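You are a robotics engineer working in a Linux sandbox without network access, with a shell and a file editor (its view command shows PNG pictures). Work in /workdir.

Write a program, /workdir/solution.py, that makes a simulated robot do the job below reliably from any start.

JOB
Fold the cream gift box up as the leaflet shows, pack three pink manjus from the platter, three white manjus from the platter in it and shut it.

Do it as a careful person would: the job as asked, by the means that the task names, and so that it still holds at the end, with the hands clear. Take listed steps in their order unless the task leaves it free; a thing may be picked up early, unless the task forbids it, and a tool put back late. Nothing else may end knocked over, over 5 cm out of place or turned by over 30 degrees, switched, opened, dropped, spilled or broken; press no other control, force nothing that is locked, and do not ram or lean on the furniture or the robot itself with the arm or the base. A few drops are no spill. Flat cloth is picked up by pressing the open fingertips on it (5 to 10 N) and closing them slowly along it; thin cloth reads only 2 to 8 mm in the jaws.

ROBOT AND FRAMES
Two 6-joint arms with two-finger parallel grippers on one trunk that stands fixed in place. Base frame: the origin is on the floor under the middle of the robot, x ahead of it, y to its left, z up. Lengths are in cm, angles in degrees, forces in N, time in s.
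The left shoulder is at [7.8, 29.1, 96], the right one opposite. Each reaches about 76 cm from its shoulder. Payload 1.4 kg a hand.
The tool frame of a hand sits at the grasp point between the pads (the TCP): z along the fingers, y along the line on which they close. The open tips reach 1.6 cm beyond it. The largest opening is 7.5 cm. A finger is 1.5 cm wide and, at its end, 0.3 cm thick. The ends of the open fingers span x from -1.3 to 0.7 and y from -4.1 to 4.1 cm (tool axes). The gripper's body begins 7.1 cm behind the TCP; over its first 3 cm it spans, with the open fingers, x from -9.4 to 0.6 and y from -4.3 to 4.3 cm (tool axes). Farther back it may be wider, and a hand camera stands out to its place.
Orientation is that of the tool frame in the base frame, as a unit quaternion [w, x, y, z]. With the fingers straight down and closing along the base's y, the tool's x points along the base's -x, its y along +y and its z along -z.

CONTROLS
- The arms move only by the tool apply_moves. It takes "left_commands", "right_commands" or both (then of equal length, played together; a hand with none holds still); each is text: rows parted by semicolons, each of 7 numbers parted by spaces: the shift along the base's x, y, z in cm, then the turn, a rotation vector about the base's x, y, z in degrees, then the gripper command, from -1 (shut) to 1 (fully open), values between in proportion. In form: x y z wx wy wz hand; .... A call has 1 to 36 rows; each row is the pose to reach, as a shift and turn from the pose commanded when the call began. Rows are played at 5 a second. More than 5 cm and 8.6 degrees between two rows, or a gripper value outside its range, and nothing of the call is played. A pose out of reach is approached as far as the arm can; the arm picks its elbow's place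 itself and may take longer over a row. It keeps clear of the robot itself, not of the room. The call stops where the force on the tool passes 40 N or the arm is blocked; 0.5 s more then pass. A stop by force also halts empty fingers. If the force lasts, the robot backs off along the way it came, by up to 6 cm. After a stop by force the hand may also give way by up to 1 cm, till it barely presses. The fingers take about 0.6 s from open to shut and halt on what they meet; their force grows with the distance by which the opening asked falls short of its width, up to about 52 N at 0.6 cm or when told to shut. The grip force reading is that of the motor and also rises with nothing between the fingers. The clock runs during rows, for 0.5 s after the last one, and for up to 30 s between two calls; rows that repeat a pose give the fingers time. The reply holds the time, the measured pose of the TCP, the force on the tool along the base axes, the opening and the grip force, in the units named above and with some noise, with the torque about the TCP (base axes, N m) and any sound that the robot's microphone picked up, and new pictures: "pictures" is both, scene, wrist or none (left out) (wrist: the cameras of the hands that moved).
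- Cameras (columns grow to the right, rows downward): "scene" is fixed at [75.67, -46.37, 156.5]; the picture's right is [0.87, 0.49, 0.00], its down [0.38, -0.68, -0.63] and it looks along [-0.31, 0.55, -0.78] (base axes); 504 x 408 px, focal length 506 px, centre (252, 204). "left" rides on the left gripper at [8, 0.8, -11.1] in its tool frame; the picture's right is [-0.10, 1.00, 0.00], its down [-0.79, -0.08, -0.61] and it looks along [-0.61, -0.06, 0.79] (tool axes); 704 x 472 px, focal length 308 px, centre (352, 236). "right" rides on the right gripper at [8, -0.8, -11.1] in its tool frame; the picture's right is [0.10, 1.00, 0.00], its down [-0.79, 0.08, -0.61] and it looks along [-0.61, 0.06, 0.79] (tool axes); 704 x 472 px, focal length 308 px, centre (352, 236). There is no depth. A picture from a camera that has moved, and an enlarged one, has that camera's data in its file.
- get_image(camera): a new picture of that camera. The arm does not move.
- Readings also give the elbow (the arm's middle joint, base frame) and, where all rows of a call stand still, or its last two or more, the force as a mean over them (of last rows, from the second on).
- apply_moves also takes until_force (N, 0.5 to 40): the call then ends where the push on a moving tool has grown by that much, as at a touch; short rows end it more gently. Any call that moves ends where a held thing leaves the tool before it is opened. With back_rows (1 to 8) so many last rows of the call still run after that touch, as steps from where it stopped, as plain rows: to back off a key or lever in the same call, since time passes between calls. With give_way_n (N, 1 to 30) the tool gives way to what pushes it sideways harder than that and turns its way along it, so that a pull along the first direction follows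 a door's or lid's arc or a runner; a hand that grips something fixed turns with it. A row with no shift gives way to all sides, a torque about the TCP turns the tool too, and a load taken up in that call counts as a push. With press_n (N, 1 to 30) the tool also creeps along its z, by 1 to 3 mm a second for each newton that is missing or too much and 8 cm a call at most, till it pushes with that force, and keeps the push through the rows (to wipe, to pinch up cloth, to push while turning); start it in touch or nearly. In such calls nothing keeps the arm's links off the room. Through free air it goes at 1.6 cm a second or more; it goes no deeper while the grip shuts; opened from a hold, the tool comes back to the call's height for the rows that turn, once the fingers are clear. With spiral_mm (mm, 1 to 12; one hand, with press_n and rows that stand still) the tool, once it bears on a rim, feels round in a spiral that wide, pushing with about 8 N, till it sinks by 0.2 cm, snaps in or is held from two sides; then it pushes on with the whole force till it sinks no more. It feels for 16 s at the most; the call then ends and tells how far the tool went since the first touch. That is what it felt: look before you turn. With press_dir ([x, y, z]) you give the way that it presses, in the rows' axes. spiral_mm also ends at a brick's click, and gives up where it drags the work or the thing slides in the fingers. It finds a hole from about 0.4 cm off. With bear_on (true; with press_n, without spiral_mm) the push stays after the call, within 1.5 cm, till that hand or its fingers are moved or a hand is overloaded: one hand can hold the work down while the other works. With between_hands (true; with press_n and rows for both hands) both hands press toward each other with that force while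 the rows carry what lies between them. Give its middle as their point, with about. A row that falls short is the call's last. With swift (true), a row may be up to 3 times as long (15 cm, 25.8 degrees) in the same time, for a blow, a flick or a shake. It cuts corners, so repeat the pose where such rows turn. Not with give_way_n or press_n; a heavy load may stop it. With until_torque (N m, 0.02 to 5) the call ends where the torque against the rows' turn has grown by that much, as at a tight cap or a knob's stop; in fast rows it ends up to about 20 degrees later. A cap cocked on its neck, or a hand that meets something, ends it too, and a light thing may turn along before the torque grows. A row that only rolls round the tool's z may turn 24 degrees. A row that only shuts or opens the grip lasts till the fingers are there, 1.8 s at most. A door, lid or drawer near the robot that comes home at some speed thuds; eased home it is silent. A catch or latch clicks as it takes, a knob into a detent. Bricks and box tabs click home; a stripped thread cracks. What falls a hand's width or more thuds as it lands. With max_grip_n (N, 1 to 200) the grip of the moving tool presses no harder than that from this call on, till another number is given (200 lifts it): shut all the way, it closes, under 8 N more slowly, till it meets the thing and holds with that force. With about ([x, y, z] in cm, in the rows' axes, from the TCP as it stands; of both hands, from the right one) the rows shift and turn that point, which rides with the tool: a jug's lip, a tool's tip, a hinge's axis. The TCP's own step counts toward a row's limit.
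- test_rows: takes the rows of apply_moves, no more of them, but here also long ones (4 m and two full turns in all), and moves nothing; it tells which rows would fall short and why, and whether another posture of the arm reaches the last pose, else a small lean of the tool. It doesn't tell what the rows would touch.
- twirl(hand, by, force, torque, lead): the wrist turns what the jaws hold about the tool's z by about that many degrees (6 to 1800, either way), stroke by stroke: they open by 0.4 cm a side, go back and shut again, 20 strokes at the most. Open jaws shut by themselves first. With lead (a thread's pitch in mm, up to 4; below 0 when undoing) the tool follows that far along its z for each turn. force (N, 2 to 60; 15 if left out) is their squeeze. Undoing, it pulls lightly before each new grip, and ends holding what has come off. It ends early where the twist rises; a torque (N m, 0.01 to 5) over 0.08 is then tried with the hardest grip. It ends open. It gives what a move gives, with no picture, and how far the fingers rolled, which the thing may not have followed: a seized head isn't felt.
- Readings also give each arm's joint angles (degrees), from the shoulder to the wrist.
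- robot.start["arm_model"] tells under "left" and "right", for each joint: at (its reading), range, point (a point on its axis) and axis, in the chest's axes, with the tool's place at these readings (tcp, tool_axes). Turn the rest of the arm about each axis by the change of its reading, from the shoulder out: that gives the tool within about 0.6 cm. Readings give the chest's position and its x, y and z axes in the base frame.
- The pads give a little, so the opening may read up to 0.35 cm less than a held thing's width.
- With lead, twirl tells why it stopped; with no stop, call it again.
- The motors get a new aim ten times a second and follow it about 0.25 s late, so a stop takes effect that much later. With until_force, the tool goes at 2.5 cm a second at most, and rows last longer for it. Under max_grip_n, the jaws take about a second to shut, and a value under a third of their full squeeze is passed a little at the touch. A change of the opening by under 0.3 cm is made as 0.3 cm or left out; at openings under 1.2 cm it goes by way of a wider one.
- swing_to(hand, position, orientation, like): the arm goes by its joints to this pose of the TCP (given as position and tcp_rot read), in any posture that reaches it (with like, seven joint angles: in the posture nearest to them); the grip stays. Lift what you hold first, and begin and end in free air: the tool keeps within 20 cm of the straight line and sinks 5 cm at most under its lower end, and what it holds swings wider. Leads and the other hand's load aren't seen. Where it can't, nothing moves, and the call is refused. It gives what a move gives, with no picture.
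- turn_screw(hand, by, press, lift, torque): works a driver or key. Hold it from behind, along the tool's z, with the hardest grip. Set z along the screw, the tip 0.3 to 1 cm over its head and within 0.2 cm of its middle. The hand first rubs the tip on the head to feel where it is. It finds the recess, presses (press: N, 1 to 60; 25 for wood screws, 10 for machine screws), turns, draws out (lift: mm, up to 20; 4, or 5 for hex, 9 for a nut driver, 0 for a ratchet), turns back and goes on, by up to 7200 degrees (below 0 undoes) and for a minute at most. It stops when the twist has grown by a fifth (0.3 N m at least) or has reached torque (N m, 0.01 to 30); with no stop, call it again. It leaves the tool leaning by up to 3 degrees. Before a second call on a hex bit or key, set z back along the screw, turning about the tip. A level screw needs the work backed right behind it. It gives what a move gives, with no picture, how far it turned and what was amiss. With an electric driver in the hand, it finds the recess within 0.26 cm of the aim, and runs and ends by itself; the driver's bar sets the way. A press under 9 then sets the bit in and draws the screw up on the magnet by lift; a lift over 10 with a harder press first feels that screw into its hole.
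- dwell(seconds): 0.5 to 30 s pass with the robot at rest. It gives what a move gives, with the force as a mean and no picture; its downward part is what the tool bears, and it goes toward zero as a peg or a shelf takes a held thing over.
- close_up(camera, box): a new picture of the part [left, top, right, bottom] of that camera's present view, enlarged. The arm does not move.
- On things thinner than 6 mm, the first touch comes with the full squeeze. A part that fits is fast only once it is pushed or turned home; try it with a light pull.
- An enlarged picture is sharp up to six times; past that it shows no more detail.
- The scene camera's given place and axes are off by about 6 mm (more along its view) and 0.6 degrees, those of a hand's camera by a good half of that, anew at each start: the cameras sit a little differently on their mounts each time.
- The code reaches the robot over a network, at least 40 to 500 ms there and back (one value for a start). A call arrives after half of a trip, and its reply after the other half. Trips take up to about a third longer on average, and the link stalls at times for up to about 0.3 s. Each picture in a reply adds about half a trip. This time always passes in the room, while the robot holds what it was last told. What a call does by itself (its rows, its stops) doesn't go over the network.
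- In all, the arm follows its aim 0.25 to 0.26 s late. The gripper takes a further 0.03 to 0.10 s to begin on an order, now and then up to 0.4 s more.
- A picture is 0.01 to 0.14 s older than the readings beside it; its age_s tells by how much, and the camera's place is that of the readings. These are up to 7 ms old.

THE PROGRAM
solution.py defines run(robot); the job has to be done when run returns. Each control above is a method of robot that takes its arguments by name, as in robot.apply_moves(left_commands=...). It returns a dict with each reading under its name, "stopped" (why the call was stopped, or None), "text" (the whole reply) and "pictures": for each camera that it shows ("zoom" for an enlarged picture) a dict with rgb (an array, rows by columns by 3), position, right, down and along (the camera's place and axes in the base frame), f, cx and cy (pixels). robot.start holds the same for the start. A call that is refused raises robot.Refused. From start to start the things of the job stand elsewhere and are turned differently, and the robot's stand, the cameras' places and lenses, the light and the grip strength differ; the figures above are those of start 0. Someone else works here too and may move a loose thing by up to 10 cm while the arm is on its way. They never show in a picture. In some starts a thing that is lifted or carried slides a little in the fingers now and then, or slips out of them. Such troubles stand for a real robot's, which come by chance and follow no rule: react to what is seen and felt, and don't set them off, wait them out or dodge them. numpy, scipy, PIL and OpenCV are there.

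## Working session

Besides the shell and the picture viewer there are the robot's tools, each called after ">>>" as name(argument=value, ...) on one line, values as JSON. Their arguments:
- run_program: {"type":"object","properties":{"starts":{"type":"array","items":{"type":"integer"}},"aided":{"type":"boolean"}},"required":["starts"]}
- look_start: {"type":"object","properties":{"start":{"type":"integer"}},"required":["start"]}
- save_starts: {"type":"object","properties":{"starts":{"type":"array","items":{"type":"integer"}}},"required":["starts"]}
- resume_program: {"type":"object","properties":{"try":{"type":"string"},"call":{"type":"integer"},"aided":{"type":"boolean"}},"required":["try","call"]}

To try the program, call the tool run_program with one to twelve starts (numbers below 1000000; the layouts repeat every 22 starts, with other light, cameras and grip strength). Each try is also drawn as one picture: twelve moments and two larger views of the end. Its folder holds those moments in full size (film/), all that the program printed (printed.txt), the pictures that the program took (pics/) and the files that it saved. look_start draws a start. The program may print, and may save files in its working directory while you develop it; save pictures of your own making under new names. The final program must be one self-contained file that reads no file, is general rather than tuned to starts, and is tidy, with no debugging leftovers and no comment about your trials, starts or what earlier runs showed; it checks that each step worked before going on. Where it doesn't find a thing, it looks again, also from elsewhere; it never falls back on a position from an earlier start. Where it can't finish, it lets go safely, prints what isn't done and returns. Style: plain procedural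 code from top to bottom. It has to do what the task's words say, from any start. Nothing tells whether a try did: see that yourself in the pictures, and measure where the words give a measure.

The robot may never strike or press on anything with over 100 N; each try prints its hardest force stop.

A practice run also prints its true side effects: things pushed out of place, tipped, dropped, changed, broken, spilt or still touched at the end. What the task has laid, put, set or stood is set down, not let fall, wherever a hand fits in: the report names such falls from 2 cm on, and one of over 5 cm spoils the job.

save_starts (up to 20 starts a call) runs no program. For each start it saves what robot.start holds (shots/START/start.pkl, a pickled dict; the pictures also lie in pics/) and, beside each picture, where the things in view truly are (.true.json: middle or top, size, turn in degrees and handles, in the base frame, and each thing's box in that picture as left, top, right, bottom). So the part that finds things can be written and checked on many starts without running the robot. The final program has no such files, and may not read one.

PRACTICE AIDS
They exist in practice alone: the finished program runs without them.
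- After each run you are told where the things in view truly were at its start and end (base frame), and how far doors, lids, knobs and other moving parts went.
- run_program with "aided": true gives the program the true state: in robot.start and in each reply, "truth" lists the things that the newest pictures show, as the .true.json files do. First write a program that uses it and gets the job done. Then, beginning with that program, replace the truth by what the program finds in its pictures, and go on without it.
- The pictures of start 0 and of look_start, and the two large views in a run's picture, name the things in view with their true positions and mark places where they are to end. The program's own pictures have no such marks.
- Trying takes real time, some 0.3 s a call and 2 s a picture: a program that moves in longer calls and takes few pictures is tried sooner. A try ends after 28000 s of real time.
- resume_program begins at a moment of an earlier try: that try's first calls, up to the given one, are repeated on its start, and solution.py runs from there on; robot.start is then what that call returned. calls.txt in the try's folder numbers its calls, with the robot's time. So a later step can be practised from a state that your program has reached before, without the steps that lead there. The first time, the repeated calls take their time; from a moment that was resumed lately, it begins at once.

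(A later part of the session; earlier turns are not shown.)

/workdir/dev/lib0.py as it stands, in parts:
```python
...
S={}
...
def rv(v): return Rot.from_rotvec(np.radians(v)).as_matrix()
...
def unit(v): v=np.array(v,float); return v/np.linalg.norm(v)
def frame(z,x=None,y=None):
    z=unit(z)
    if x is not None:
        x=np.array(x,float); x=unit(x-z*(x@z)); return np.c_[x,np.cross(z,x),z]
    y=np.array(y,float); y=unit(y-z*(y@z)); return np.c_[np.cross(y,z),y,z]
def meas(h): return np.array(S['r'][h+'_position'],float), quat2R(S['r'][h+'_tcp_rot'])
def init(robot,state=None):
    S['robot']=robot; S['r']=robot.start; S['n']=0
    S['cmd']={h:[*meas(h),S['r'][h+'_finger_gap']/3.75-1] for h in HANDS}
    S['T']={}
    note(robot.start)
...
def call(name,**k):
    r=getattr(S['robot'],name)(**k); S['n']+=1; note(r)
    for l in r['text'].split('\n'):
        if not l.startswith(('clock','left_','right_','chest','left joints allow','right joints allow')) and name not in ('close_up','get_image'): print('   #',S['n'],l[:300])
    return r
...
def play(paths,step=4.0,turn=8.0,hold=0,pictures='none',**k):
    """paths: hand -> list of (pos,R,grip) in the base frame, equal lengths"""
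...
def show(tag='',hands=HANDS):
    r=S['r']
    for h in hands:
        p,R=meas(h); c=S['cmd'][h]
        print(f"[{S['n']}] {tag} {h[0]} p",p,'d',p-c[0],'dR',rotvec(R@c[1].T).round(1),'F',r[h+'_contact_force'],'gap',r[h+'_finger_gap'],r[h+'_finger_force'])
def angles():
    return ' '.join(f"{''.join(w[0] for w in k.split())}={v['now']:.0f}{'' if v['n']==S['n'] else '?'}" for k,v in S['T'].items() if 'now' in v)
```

```bash
cd /workdir; cat > dev/e1.py <<'E'
def proj(c,p):
    d=np.array(p)-c['position']; return c['cx']+c['f']*(d@c['right'])/(d@c['along']), c['cy']+c['f']*(d@c['down'])/(d@c['along'])
def zoom(cam,c,p,w):
    x,y=proj(c,p); hh=w*c['rgb'].shape[0]/c['rgb'].shape[1]
    return call('close_up',camera=cam,box=[int(x-w),int(y-hh),int(x+w),int(y+hh)])
def run(robot):
    init(robot); c=robot.start['pictures']['scene']
    p=np.array([50,-18,98.]); v=unit(p-c['position']); z=c['right']+c['down']; z=unit(z-v*(z@v))
    out=[]
    for kw,g in ((dict(y=v),1),(dict(y=v),-1),(dict(x=v),-1),(dict(x=v),1),(dict(x=-v),1),(dict(x=-v),-1)):
        R=frame(z,**kw)
        if 'x' in kw and kw['x']@v<0 and g==1: play({'right':[(p,frame(z,y=v),g)]})
        play({'right':[(p,R,g)]},hold=4); show('a',['right'])
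        zoom('scene',c,p-z*9,135); zoom('scene',c,p-z*2.5,55); out.append(meas('right'))
    pickle.dump(out,open('poses.pkl','wb'))
    b=S['T']['box']; cc=np.array(b['centre']); B=rv([0,0,b['yaw']])
    play({'left':[([40,25,90],B@frame([0,0,-1],x=[0,-1,0]),1)]})
    play({'left':[(cc+B@[0,24,16],B@frame([0,-0.1,-1],x=[0,-1,0]),1)]},hold=3,pictures='wrist'); print(angles())
    for k,t in S['T'].items():
        if t['n']==S['n']: print(k)
E
cat dev/lib0.py dev/e1.py > solution.py
```

```text
(no output)
```

>>> run_program(starts=[2], aided=true)

```text
start 2: the program ran to its end; ended at 30 s after 21 calls; force stops 0; side effects: none; picture: runs/007_start2/film.png
truly, at the start (base frame, cm): cream gift box middle [43.3, 12.2, 72.1], turned -40.0 degrees; pink manju middle [55.7, -13.6, 74.2], turned -45.0 degrees; cream gift box inside top [43.4, 12.4, 72.3], turned -40.0 degrees; pink manju middle [61.2, -8.1, 74.2], turned -45.0 degrees; pink manju middle [66.7, -2.6, 74.2], turned -45.0 degrees; white manju middle [72.3, -8.3, 74.2], turned -45.0 degrees; white manju middle [61.3, -19.3, 74.2], turned -45.0 degrees; white manju middle [66.8, -13.8, 74.2], turned -45.0 degrees; cream gift box left front ear middle [27.0, 12.5, 72.1], turned to -0.0 degrees (shut 90.0, open 0.0); cream gift box wall top middle [34.9, 2.2, 72.1], turned to -0.0 degrees (shut 90.0, open 0.0); cream gift box inner wall middle [33.1, 0.0, 72.1], turned to -0.0 degrees (shut 90.0, open 0.0); cream gift box front wall middle [36.8, 4.4, 72.1], turned to -0.0 degrees (shut 90.0, open 0.0); cream gift box left side middle [33.6, 20.4, 72.1], turned to 0.0 degrees (shut 90.0, open 0.0); cream gift box right front ear middle [46.5, -3.8, 72.1], turned to -0.0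 degrees (shut 90.0, open 0.0); cream gift box left back ear middle [40.1, 28.2, 72.1], turned to 0.0 degrees (shut 90.0, open 0.0); cream gift box back wall middle [49.9, 20.1, 72.1], turned to -0.0 degrees (shut 90.0, open 0.0)
truly, at the end (base frame, cm): cream gift box middle [43.3, 12.2, 72.1], turned -40.0 degrees; pink manju middle [55.7, -13.6, 74.2], turned -45.0 degrees; cream gift box inside top [43.4, 12.4, 72.3], turned -40.0 degrees; pink manju middle [61.2, -8.1, 74.2], turned -45.0 degrees; pink manju middle [66.7, -2.6, 74.2], turned -45.0 degrees; white manju middle [72.3, -8.3, 74.2], turned -45.0 degrees; white manju middle [61.3, -19.3, 74.2], turned -45.0 degrees; white manju middle [66.8, -13.8, 74.2], turned -45.0 degrees; cream gift box lid middle [56.1, 27.5, 72.1], turned to 0.0 degrees (shut 90.0, open 0.0); cream gift box left lid wing middle [47.4, 35.2, 72.1], turned to 0.0 degrees (shut 90.0, open 0.0); cream gift box back wall middle [49.9, 20.1, 72.1], turned to -0.0 degrees (shut 90.0, open 0.0); cream gift box lid flap middle [62.0, 34.6, 72.1], turned to 0.0 degrees (shut 90.0, open 0.0); cream gift box left back ear middle [40.1, 28.2, 72.1], turned to 0.0 degrees (shut 90.0, open 0.0); cream gift box right lid wing middle [65.2, 20.3, 72.1], turned to 0.0 degrees (shut 90.0, open 0.0); cream gift box right back ear middle [59.6, 11.9, 72.1], turned to 0.0 degrees (shut 90.0, open 0.0); cream gift box left side middle [33.6, 20.4, 72.1], turned to 0.0 degrees (shut 90.0, open 0.0)
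truly, parts that move: cream gift box left front ear turns from 90 (shut) to 0 (open) degrees: -0 at the start, -0 to -0 on the way, -0 at the end; cream gift box wall top turns from 90 (shut) to 0 (open) degrees: -0 at the start, -0 to -0 on the way, -0 at the end; cream gift box inner wall turns from 90 (shut) to 0 (open) degrees: -0 at the start, -0 to -0 on the way, -0 at the end; cream gift box front wall turns from 90 (shut) to 0 (open) degrees: -0 at the start, -0 to -0 on the way, -0 at the end; cream gift box left side turns from 90 (shut) to 0 (open) degrees: 0 at the start, 0 to 0 on the way, 0 at the end; cream gift box right front ear turns from 90 (shut) to 0 (open) degrees: -0 at the start, -0 to -0 on the way, -0 at the end; cream gift box left back ear turns from 90 (shut) to 0 (open) degrees: 0 at the start, 0 to 0 on the way, 0 at the end; cream gift box back wall turns from 90 (shut) to 0 (open) degrees: -0 at the start, -0 to -0 on the way, -0 at the end
[1] a r p [ 49.86 -17.73  98.46] d [-0.14  0.27  0.46] dR [ 0.6 -0.2 -0.2] F [-1.0, -0.5, 0.5] gap 7.5 0.0
[4] a r p [ 49.9  -17.76  98.32] d [-0.1   0.24  0.32] dR [ 0.5 -0.2  0. ] F [0.1, 0.5, 0.6] gap 0.0 41.2
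[7] a r p [ 50.12 -17.85  97.59] d [ 0.12  0.15 -0.41] dR [-0.4  0.6  0.2] F [0.8, 1.4, -0.6] gap 0.0 41.0
[10] a r p [ 50.12 -17.89  97.63] d [ 0.12  0.11 -0.37] dR [-0.1  0.4  0.2] F [1.0, 0.7, 0.2] gap 7.46 0.0
[14] a r p [ 50.12 -18.04  97.48] d [ 0.12 -0.04 -0.52] dR [ 0.1  0.7 -0. ] F [1.6, 1.2, -1.0] gap 7.46 0.1
[17] a r p [ 50.13 -18.05  97.52] d [ 0.13 -0.05 -0.48] dR [ 0.   0.5 -0.1] F [1.8, 1.6, 0.1] gap 0.0 43.9
   # 21 left hand out of reach, approached as far as the arm can: row 4 (row 4: joint 4 at its end (1 is at the shoulder); short by 2.8 cm and 1.0 degrees)
lfe=-0? wt=-0? iw=-0? fw=-0? ls=0 rfe=-0? lbe=0 bw=-0 rs=0? llw=0 l=0 lf=0 rlw=0 rbe=0
box
pink manju
inside
white manju
left side
left back ear
back wall
left lid wing
lid
lid flap
right lid wing
right back ear
```

```bash
cd /workdir; cat > mont.py <<'E'
import sys,glob
from PIL import Image,ImageDraw
# mont.py pattern cols [scale] [run]
d=sorted(glob.glob('runs/*'))[-1] if len(sys.argv)<5 else glob.glob('runs/%s_*'%sys.argv[4])[0]
fs=sorted(sum([glob.glob(d+'/'+p) for p in sys.argv[1].split(',')],[])); cols=int(sys.argv[2]); sc=float(sys.argv[3]) if len(sys.argv)>3 else 1
ims=[Image.open(f).convert('RGB') for f in fs]
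w=int(max(i.width for i in ims)*sc); h=int(max(i.height for i in ims)*sc)
W=Image.new('RGB',(w*cols,h*((len(ims)+cols-1)//cols)))
for j,(f,im) in enumerate(zip(fs,ims)):
    im=im.resize((int(im.width*sc),int(im.height*sc)),Image.LANCZOS); dr=ImageDraw.Draw(im); dr.rectangle([0,0,90,12],fill='black'); dr.text((2,0),f.split('/')[-1][:-4],fill='yellow')
    W.paste(im,((j%cols)*w,(j//cols)*h))
W.save('view/a.png'); print(d,len(fs),W.size)
E
python3 mont.py 'pics/*zoom.png' 4
```

```text
runs/007_start2 12 (2016, 1224)
```

View /workdir/view/a.png

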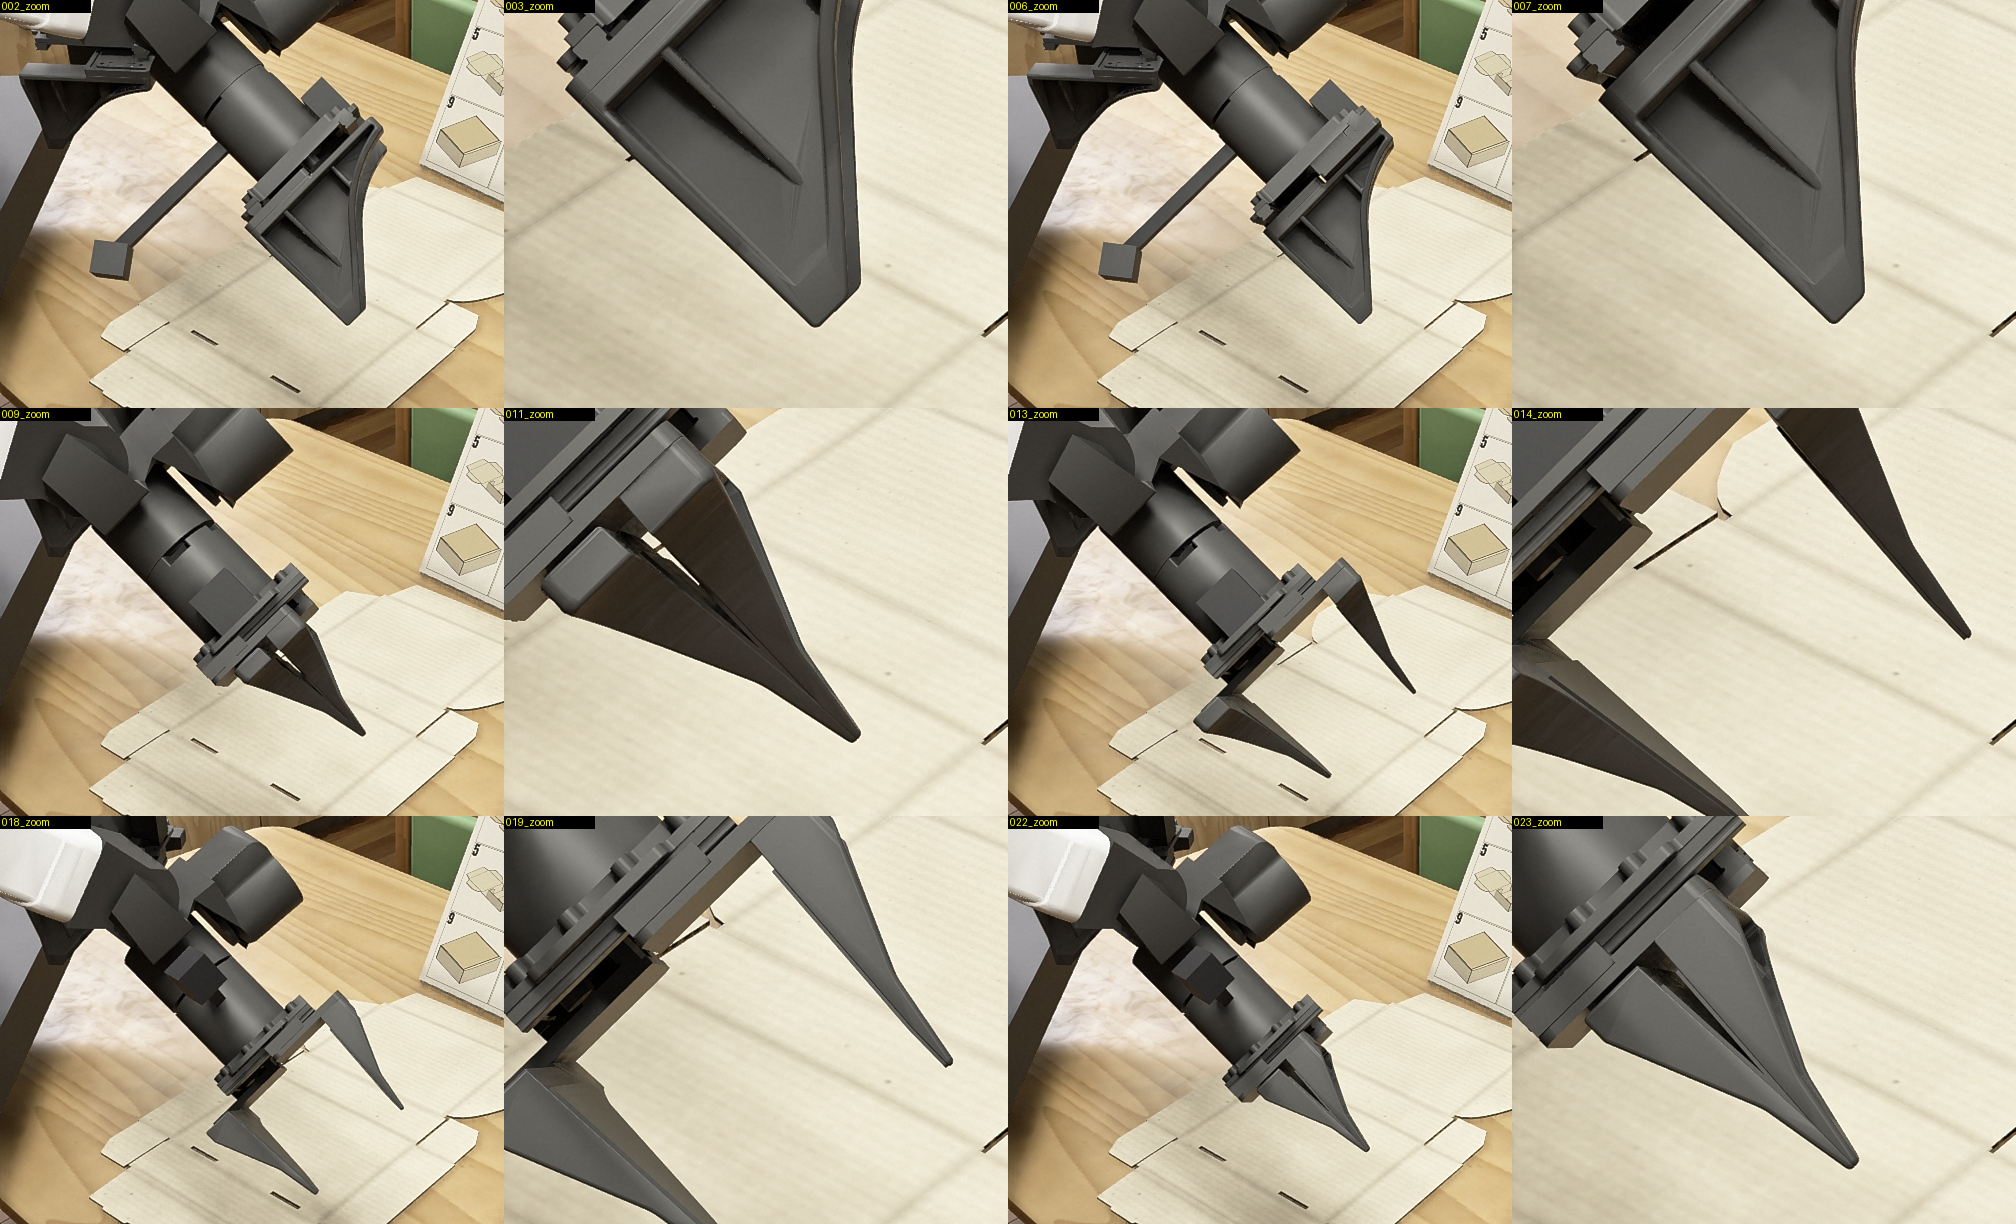

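```bash
cd /workdir; cat > dev/rect.py <<'E'
import json,cv2,numpy as np
from PIL import Image
def load(f):
    c={k:np.array(v) for k,v in json.load(open(f[:-4]+'.json')).items()}; c['rgb']=np.array(Image.open(f).convert('RGB')); return c
def proj(c,P):
    d=np.asarray(P,float)-c['position']; z=d@c['along']; return np.stack([c['cx']+c['f']*(d@c['right'])/z,c['cy']+c['f']*(d@c['down'])/z],-1)
def rect(c,o,u,v,ur,vr,s,grid=1,lab=2):
    U,V=np.meshgrid(np.arange(ur[0],ur[1],1/s),np.arange(vr[1],vr[0],-1/s))
    q=proj(c,np.array(o)+U[...,None]*u+V[...,None]*v).astype(np.float32)-0.5
    im=cv2.remap(c['rgb'],q[...,0],q[...,1],cv2.INTER_CUBIC)
    if grid:
        g=im.copy()
        for a in np.arange(np.ceil(ur[0]/grid)*grid,ur[1],grid):
            x=int(round((a-ur[0])*s)); cv2.line(g,(x,0),(x,9999),(0,160,255) if a else (255,0,0),1)
        for a in np.arange(np.ceil(vr[0]/grid)*grid,vr[1],grid):
            y=int(round((vr[1]-a)*s)); cv2.line(g,(0,y),(9999,y),(0,160,255) if a else (255,0,0),1)
        im=cv2.addWeighted(im,0.7,g,0.3,0)
        for a in np.arange(np.ceil(ur[0]/lab)*lab,ur[1],lab): cv2.putText(im,'%g'%a,(int((a-ur[0])*s)+1,12),0,0.4,(255,0,0),1)
        for a in np.arange(np.ceil(vr[0]/lab)*lab,vr[1],lab): cv2.putText(im,'%g'%a,(0,int((vr[1]-a)*s)-1),0,0.4,(255,0,0),1)
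    return im
E
cd dev; python3 - <<'E'
from rect import *
import pickle
P=pickle.load(open('../runs/007_start2/poses.pkl','rb')); d='../runs/007_start2/pics/'
p,R=P[1]; a=rect(load(d+'006_zoom.png'),p,R[:,0],-R[:,2],(-13,11),(-3,23),32)
p,R=P[4]; b=rect(load(d+'018_zoom.png'),p,R[:,1],-R[:,2],(-9,9),(-3,23),32)
p,R=P[5]; c=rect(load(d+'023_zoom.png'),p,R[:,1],-R[:,2],(-3.5,3.5),(-3,7.4),80,0.5,1)
Image.fromarray(np.hstack([a,b,c[:832]])).save('../view/a.png')
E
```

```text
(no output)
```

View /workdir/view/a.png

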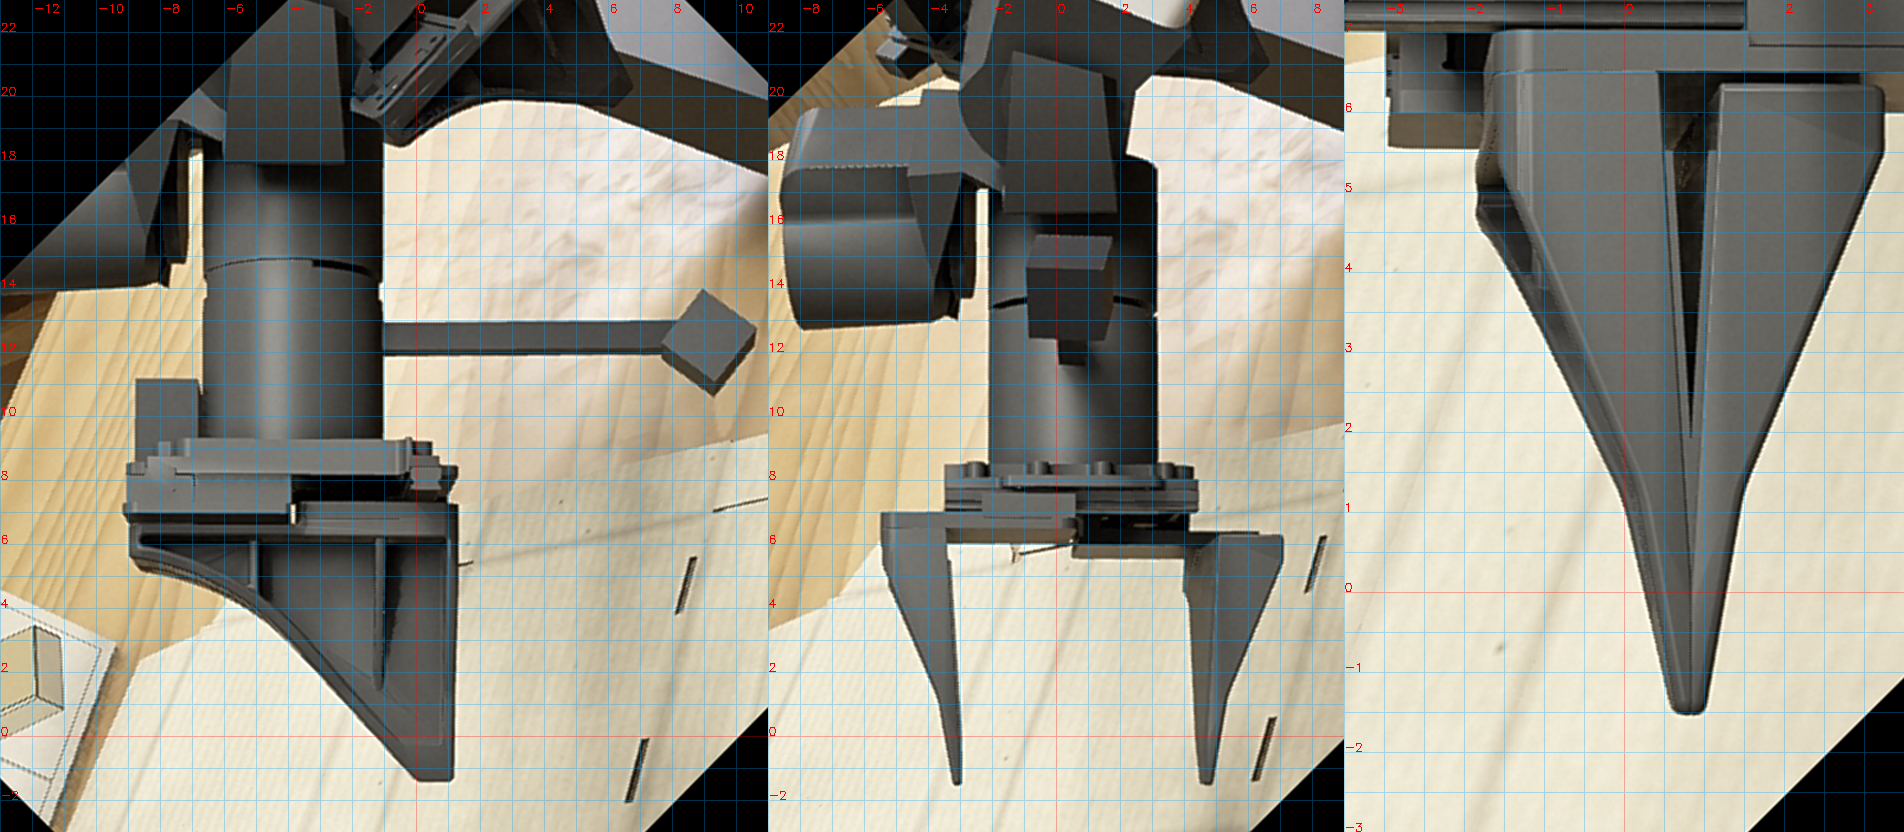

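```bash
cd /workdir
cat > dev/e1.py <<'E'
def run(robot):
    init(robot); c=robot.start['pictures']['scene']
    b=S['T']['box']; cc=np.array(b['centre']); B=rv([0,0,b['yaw']])
    play({'right':[([28,-35,97],frame([0,0,-1],x=[-1,0,0]),1)]})
    log=[]
    for y in (-12,2,16,26):
        play({'left':[(cc+B@[0,y-4,13],B@frame([0,0.55,-1],x=[0,-1,0])@rv([0,0,0]),1)]},hold=3); 
        log.append((meas('left'),S['r']['left_joint angles']))
    for y in (20,8,-6):
        play({'left':[(cc+B@[0,y,14],B@frame([0,0,-1],x=[0,-1,0]),1)]},hold=3,pictures='wrist'); show('',['left'])
    play({'left':[([28,35,92],frame([0,0,-1],x=[-1,0,0]),1)]})
    for bx in ([80,170,220,283],[150,200,290,313],[190,135,330,248],[130,150,270,263]): call('close_up',camera='scene',box=bx)
    for k,t in S['T'].items():
        if 'pivot' in t: print(k,B.T@(np.array(t['centre'])-cc),B.T@(np.array(t['pivot'])-cc),B.T@t['axis'],[B.T@(np.array(h)-cc) for h in t.get('handles',[])],t['shut_open'])
E
cat dev/lib0.py dev/e1.py > solution.py
```

```text
(no output)
```

>>> run_program(starts=[2], aided=true)

```text
start 2: the program ran to its end; ended at 22 s after 13 calls; force stops 0; side effects: none; picture: runs/008_start2/film.png
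truly, at the start (base frame, cm): cream gift box middle [43.3, 12.2, 72.1], turned -40.0 degrees; pink manju middle [55.7, -13.6, 74.2], turned -45.0 degrees; cream gift box inside top [43.4, 12.4, 72.3], turned -40.0 degrees; pink manju middle [61.2, -8.1, 74.2], turned -45.0 degrees; pink manju middle [66.7, -2.6, 74.2], turned -45.0 degrees; white manju middle [72.3, -8.3, 74.2], turned -45.0 degrees; white manju middle [61.3, -19.3, 74.2], turned -45.0 degrees; white manju middle [66.8, -13.8, 74.2], turned -45.0 degrees; cream gift box left front ear middle [27.0, 12.5, 72.1], turned to -0.0 degrees (shut 90.0, open 0.0); cream gift box wall top middle [34.9, 2.2, 72.1], turned to -0.0 degrees (shut 90.0, open 0.0); cream gift box inner wall middle [33.1, 0.0, 72.1], turned to -0.0 degrees (shut 90.0, open 0.0); cream gift box front wall middle [36.8, 4.4, 72.1], turned to -0.0 degrees (shut 90.0, open 0.0); cream gift box left side middle [33.6, 20.4, 72.1], turned to 0.0 degrees (shut 90.0, open 0.0); cream gift box right front ear middle [46.5, -3.8, 72.1], turned to -0.0 degrees (shut 90.0, open 0.0); cream gift box left back ear middle [40.1, 28.2, 72.1], turned to 0.0 degrees (shut 90.0, open 0.0); cream gift box back wall middle [49.9, 20.1, 72.1], turned to -0.0 degrees (shut 90.0, open 0.0)
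truly, at the end (base frame, cm): cream gift box middle [43.3, 12.2, 72.1], turned -40.0 degrees; pink manju middle [55.7, -13.6, 74.2], turned -45.0 degrees; cream gift box inside top [43.4, 12.4, 72.3], turned -40.0 degrees; pink manju middle [61.2, -8.1, 74.2], turned -45.0 degrees; pink manju middle [66.7, -2.6, 74.2], turned -45.0 degrees; white manju middle [72.3, -8.3, 74.2], turned -45.0 degrees; white manju middle [61.3, -19.3, 74.2], turned -45.0 degrees; white manju middle [66.8, -13.8, 74.2], turned -45.0 degrees; cream gift box left back ear middle [40.1, 28.2, 72.1], turned to 0.0 degrees (shut 90.0, open 0.0); cream gift box left side middle [33.6, 20.4, 72.1], turned to 0.0 degrees (shut 90.0, open 0.0); cream gift box left lid wing middle [47.4, 35.2, 72.1], turned to 0.0 degrees (shut 90.0, open 0.0); cream gift box left front ear middle [27.0, 12.5, 72.1], turned to -0.0 degrees (shut 90.0, open 0.0); cream gift box back wall middle [49.9, 20.1, 72.1], turned to -0.0 degrees (shut 90.0, open 0.0); cream gift box lid middle [56.1, 27.5, 72.1], turned to 0.0 degrees (shut 90.0, open 0.0); cream gift box front wall middle [36.8, 4.4, 72.1], turned to -0.0 degrees (shut 90.0, open 0.0); cream gift box lid flap middle [62.0, 34.6, 72.1], turned to 0.0 degrees (shut 90.0, open 0.0)
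truly, parts that move: cream gift box left front ear turns from 90 (shut) to 0 (open) degrees: -0 at the start, -0 to -0 on the way, -0 at the end; cream gift box wall top turns from 90 (shut) to 0 (open) degrees: -0 at the start, -0 to -0 on the way, -0 at the end; cream gift box inner wall turns from 90 (shut) to 0 (open) degrees: -0 at the start, -0 to -0 on the way, -0 at the end; cream gift box front wall turns from 90 (shut) to 0 (open) degrees: -0 at the start, -0 to -0 on the way, -0 at the end; cream gift box left side turns from 90 (shut) to 0 (open) degrees: 0 at the start, 0 to 0 on the way, 0 at the end; cream gift box right front ear turns from 90 (shut) to 0 (open) degrees: -0 at the start, -0 to -0 on the way, -0 at the end; cream gift box left back ear turns from 90 (shut) to 0 (open) degrees: 0 at the start, 0 to 0 on the way, 0 at the end; cream gift box back wall turns from 90 (shut) to 0 (open) degrees: -0 at the start, -0 to -0 on the way, -0 at the end
   # 6 left hand out of reach, approached as far as the arm can: row 4 (row 4: joint 4 at its end (1 is at the shoulder); short by 0.4 cm and 5.0 degrees)
[6]  l p [57.43 27.66 86.76] d [1.27 0.14 0.66] dR [ 4.1 -7.2  0.5] F [-4.5, 0.0, -0.7] gap 7.5 0.2
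[7]  l p [48.46 18.44 84.94] d [ 0.02  0.11 -1.16] dR [ 3.7 -2.2 -0.2] F [4.4, -0.5, 0.2] gap 7.5 0.2
[8]  l p [39.43  7.74 85.59] d [-0.01  0.14 -0.51] dR [ 3.7 -2.7 -0.3] F [2.3, -0.9, 0.4] gap 7.5 0.1
left front ear [-12.68 -10.25   0.  ] [-12.78  -7.33   0.  ] [-1. -0.  0.] [array([-11.67, -12.54,   0.  ])] [90.0, 0.0]
wall top [ -0.01 -13.06   0.  ] [  0.02 -12.78   0.  ] [-1. -0.  0.] [] [90.0, 0.0]
inner wall [  0.03 -15.9    0.  ] [  0.03 -13.42   0.  ] [-1. -0.  0.] [array([  0.02, -17.61,   0.  ])] [90.0, 0.0]
front wall [  0.03 -10.15   0.  ] [-0.03 -7.59  0.  ] [-1. -0.  0.] [] [90.0, 0.0]
left side [-12.7    0.05   0.  ] [-10.15  -0.03   0.  ] [-0.  1.  0.] [] [90.0, 0.0]
right front ear [ 12.74 -10.2    0.  ] [12.78 -7.29  0.  ] [-1. -0.  0.] [array([ 12.26, -12.43,   0.  ])] [90.0, 0.0]
left back ear [-12.74  10.2    0.  ] [-12.78   7.29   0.  ] [1. 0. 0.] [array([-11.69,  12.38,   0.  ])] [90.0, 0.0]
back wall [-0.02 10.29  0.  ] [-0.04  7.67  0.  ] [1. 0. 0.] [] [90.0, 0.0]
right side [12.71  0.09  0.  ] [10.15  0.03  0.  ] [ 0. -1.  0.] [] [90.0, 0.0]
lid [-0.03 19.95  0.  ] [-0.02 12.78  0.  ] [1. 0. 0.] [] [90.0, 0.0]
right back ear [12.68 10.25  0.  ] [12.71  7.41  0.  ] [1. 0. 0.] [array([12.24, 12.49,  0.  ])] [90.0, 0.0]
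left lid wing [-11.64  20.25   0.  ] [-9.75 20.02  0.  ] [-0.  1.  0.] [array([-13.31,  21.47,   0.  ])] [90.0, 0.0]
right lid wing [11.57 20.28  0.  ] [ 9.7  20.02  0.  ] [ 0. -1.  0.] [array([13.17, 21.49,  0.  ])] [90.0, 0.0]
lid flap [-0.07 29.18  0.  ] [-0.04 27.12  0.  ] [1. 0. 0.] [array([-0.09, 30.6 ,  0.  ])] [90.0, 0.0]
```

```bash
cd /workdir/dev; python3 - <<'E'
from rect import *
from lib0 import rv
import glob
d=sorted(glob.glob('../runs/*'))[-1]
B=rv([0,0,-40]); o=np.array([43.3,12.2,72.25])
acc=None
for f in sorted(glob.glob(d+'/pics/*zoom.png')):
    a=rect(load(f),o,B[:,1],-B[:,0],(-27,38),(-17,17),30,grid=0).astype(float)
    m=cv2.erode((a.sum(2)>0).astype(np.uint8),np.ones((9,9)))[...,None]
    acc=a*m if acc is None else np.where(acc.sum(2,keepdims=True)>0,acc,a*m)
acc=acc.astype(np.uint8); g=acc.copy()
for a in range(-27,38):
    cv2.line(g,((a+27)*30,0),((a+27)*30,9999),(0,100,255),1)
for a in range(-17,17): cv2.line(g,(0,(a+17)*30),(9999,(a+17)*30),(0,100,255),1)
im=cv2.addWeighted(acc,0.8,g,0.2,0)
for a in range(-26,38,2): cv2.putText(im,str(a),((a+27)*30,12),0,0.45,(255,0,0),1)
for a in range(-16,17,2): cv2.putText(im,str(a),(0,(a+17)*30),0,0.45,(255,0,0),1)
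Image.fromarray(im).save('../view/a.png')
E
```

```text
(no output)
```

View /workdir/view/a.png

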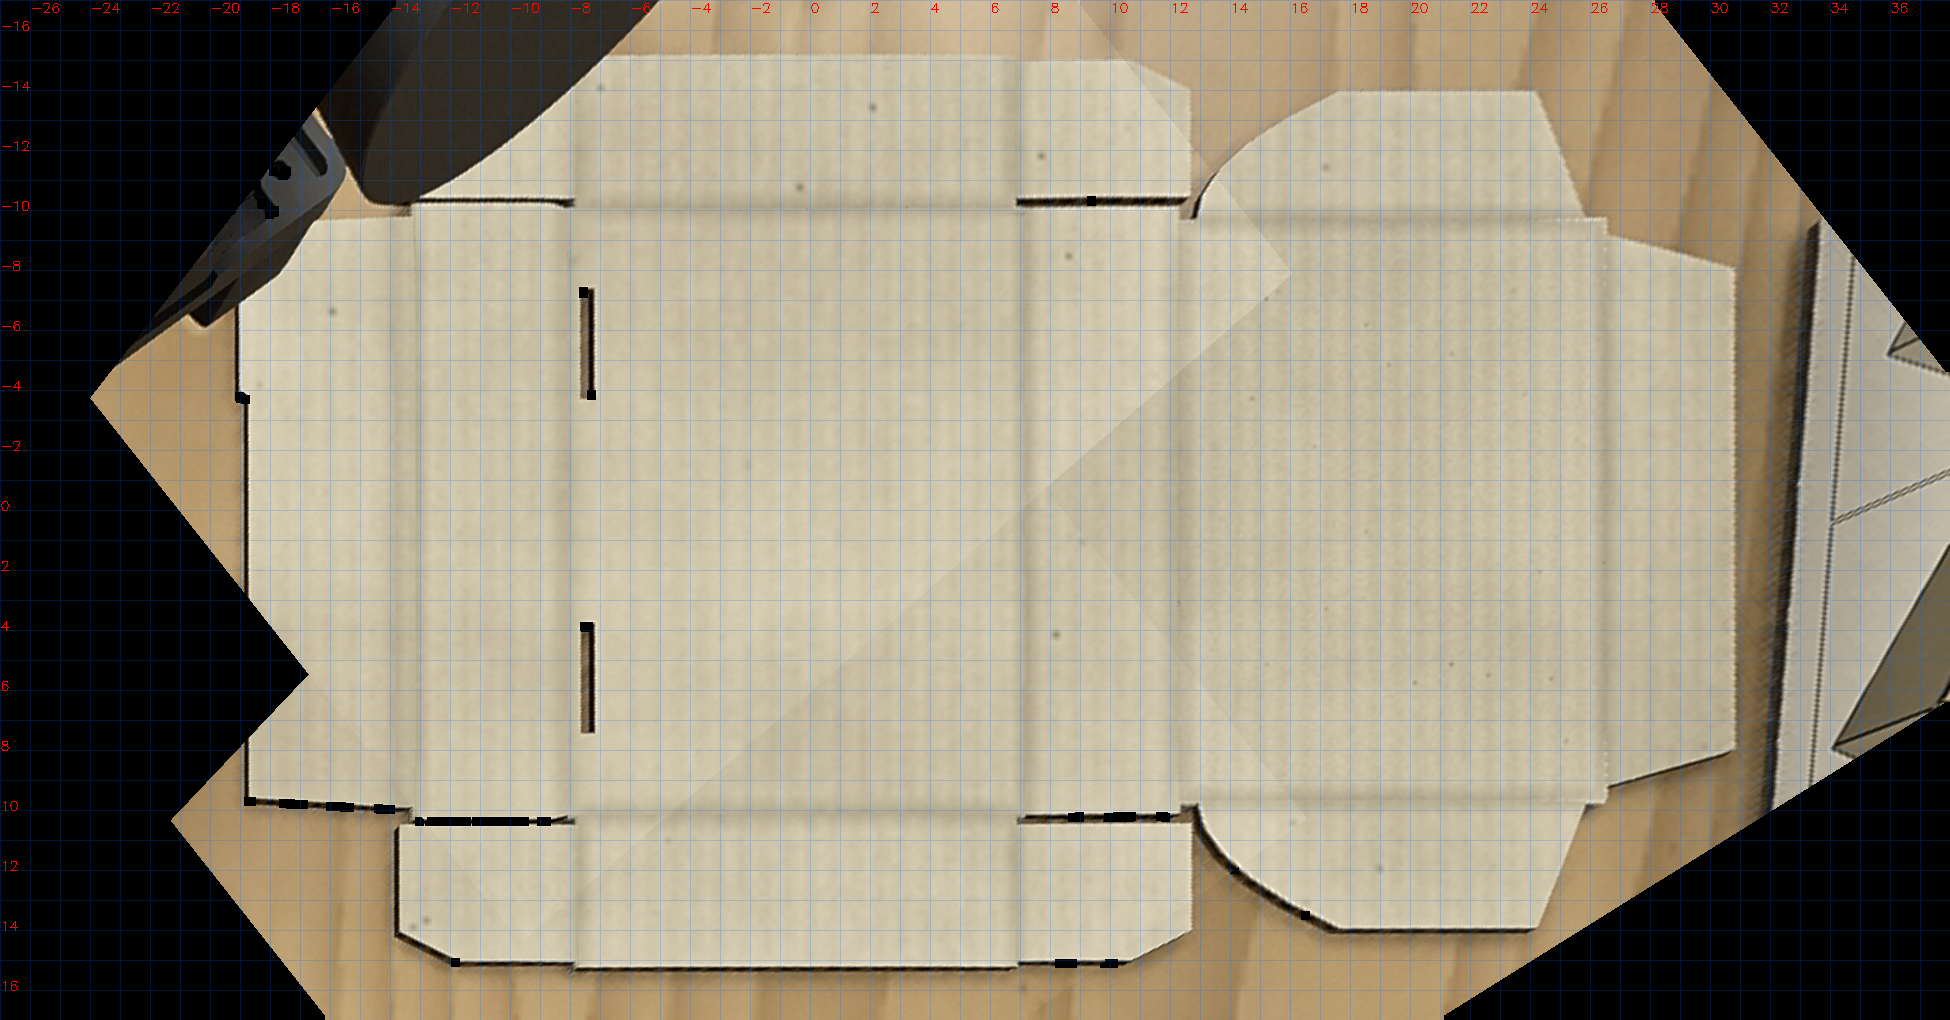

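```bash
cd /workdir
cat > dev/model.py <<'E'
import numpy as np
# name: (parent, hinge point, hinge axis, outline) in flat blank coordinates
def mirror(P): return [(-x,y) for x,y in P][::-1]
EAR=[(10.45,7.33),(15.05,7.33),(15.05,11.2),(14.0,13.2),(10.45,13.2)]
WING=[(9.73,13.2),(10.6,13.5),(11.8,14.5),(13.1,16.3),(14.0,18.1),(14.0,24.4),(9.73,26.0)]
PANELS={
 'base':(None,None,None,[(-10.15,-7.65),(10.15,-7.65),(10.15,7.65),(-10.15,7.65)]),
 'rs':('base',(10.15,0),(0,-1),[(10.15,-7.35),(15.2,-7.35),(15.2,7.35),(10.15,7.35)]),
 'ls':('base',(-10.15,0),(0,1),mirror([(10.15,-7.35),(15.2,-7.35),(15.2,7.35),(10.15,7.35)])),
 'rbe':('rs',(0,7.33),(1,0),EAR),
 'lbe':('ls',(0,7.33),(1,0),mirror(EAR)),
 'rfe':('rs',(0,-7.33),(-1,0),[(x,-y) for x,y in EAR][::-1]),
 'lfe':('ls',(0,-7.33),(-1,0),[(-x,-y) for x,y in EAR]),
 'fw':('base',(0,-7.65),(-1,0),[(-10.25,-12.75),(10.25,-12.75),(10.25,-7.65),(-10.25,-7.65)]),
 'wt':('fw',(0,-12.75),(-1,0),[(-10,-13.44),(10,-13.44),(10,-12.75),(-10,-12.75)]),
 'iw':('wt',(0,-13.44),(-1,0),[(-9.65,-18.25),(-7.3,-18.25),(-7.3,-18.55),(-3.8,-18.55),(-3.8,-18.25),(3.8,-18.25),(3.8,-18.55),(7.3,-18.55),(7.3,-18.25),(9.65,-18.25),(9.95,-13.44),(-9.95,-13.44)]),
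 'bw':('base',(0,7.65),(1,0),[(-10.15,7.65),(10.15,7.65),(10.15,12.78),(-10.15,12.78)]),
 'l':('bw',(0,12.78),(1,0),[(-9.73,12.78),(9.73,12.78),(9.73,27.1),(-9.73,27.1)]),
 'rlw':('l',(9.73,0),(0,-1),WING),
 'llw':('l',(-9.73,0),(0,1),mirror(WING)),
 'lf':('l',(0,27.1),(1,0),[(-9.2,27.1),(9.2,27.1),(8.05,31.3),(-8.05,31.3)]),
}
SLOTS=[[(3.75,-7.15),(7.4,-7.15),(7.4,-6.65),(3.75,-6.65)],[(-3.75,-7.15),(-7.4,-7.15),(-7.4,-6.65),(-3.75,-6.65)]]
E
cd dev; python3 - <<'E'
from rect import *
from lib0 import rv
from model import *
import glob
d=sorted(glob.glob('../runs/*'))[-1]
B=rv([0,0,-40]); o=np.array([43.3,12.2,72.3]); ims=[]
for f in sorted(glob.glob(d+'/pics/*left.png'))[1:]+[d+'/pics/000_right.png']:
    c=load(f); im=c['rgb'].copy()
    for P in [v[3] for v in PANELS.values()]+SLOTS:
        q=proj(c,o+np.c_[P,np.zeros(len(P))]@B.T); cv2.polylines(im,[(q*16).astype(np.int32)],True,(255,0,0),1,cv2.LINE_AA,4)
    ims.append(im)
Image.fromarray(np.vstack([np.hstack(ims[:2]),np.hstack(ims[2:4])])).save('../view/a.png')
E
```

```text
(no output)
```

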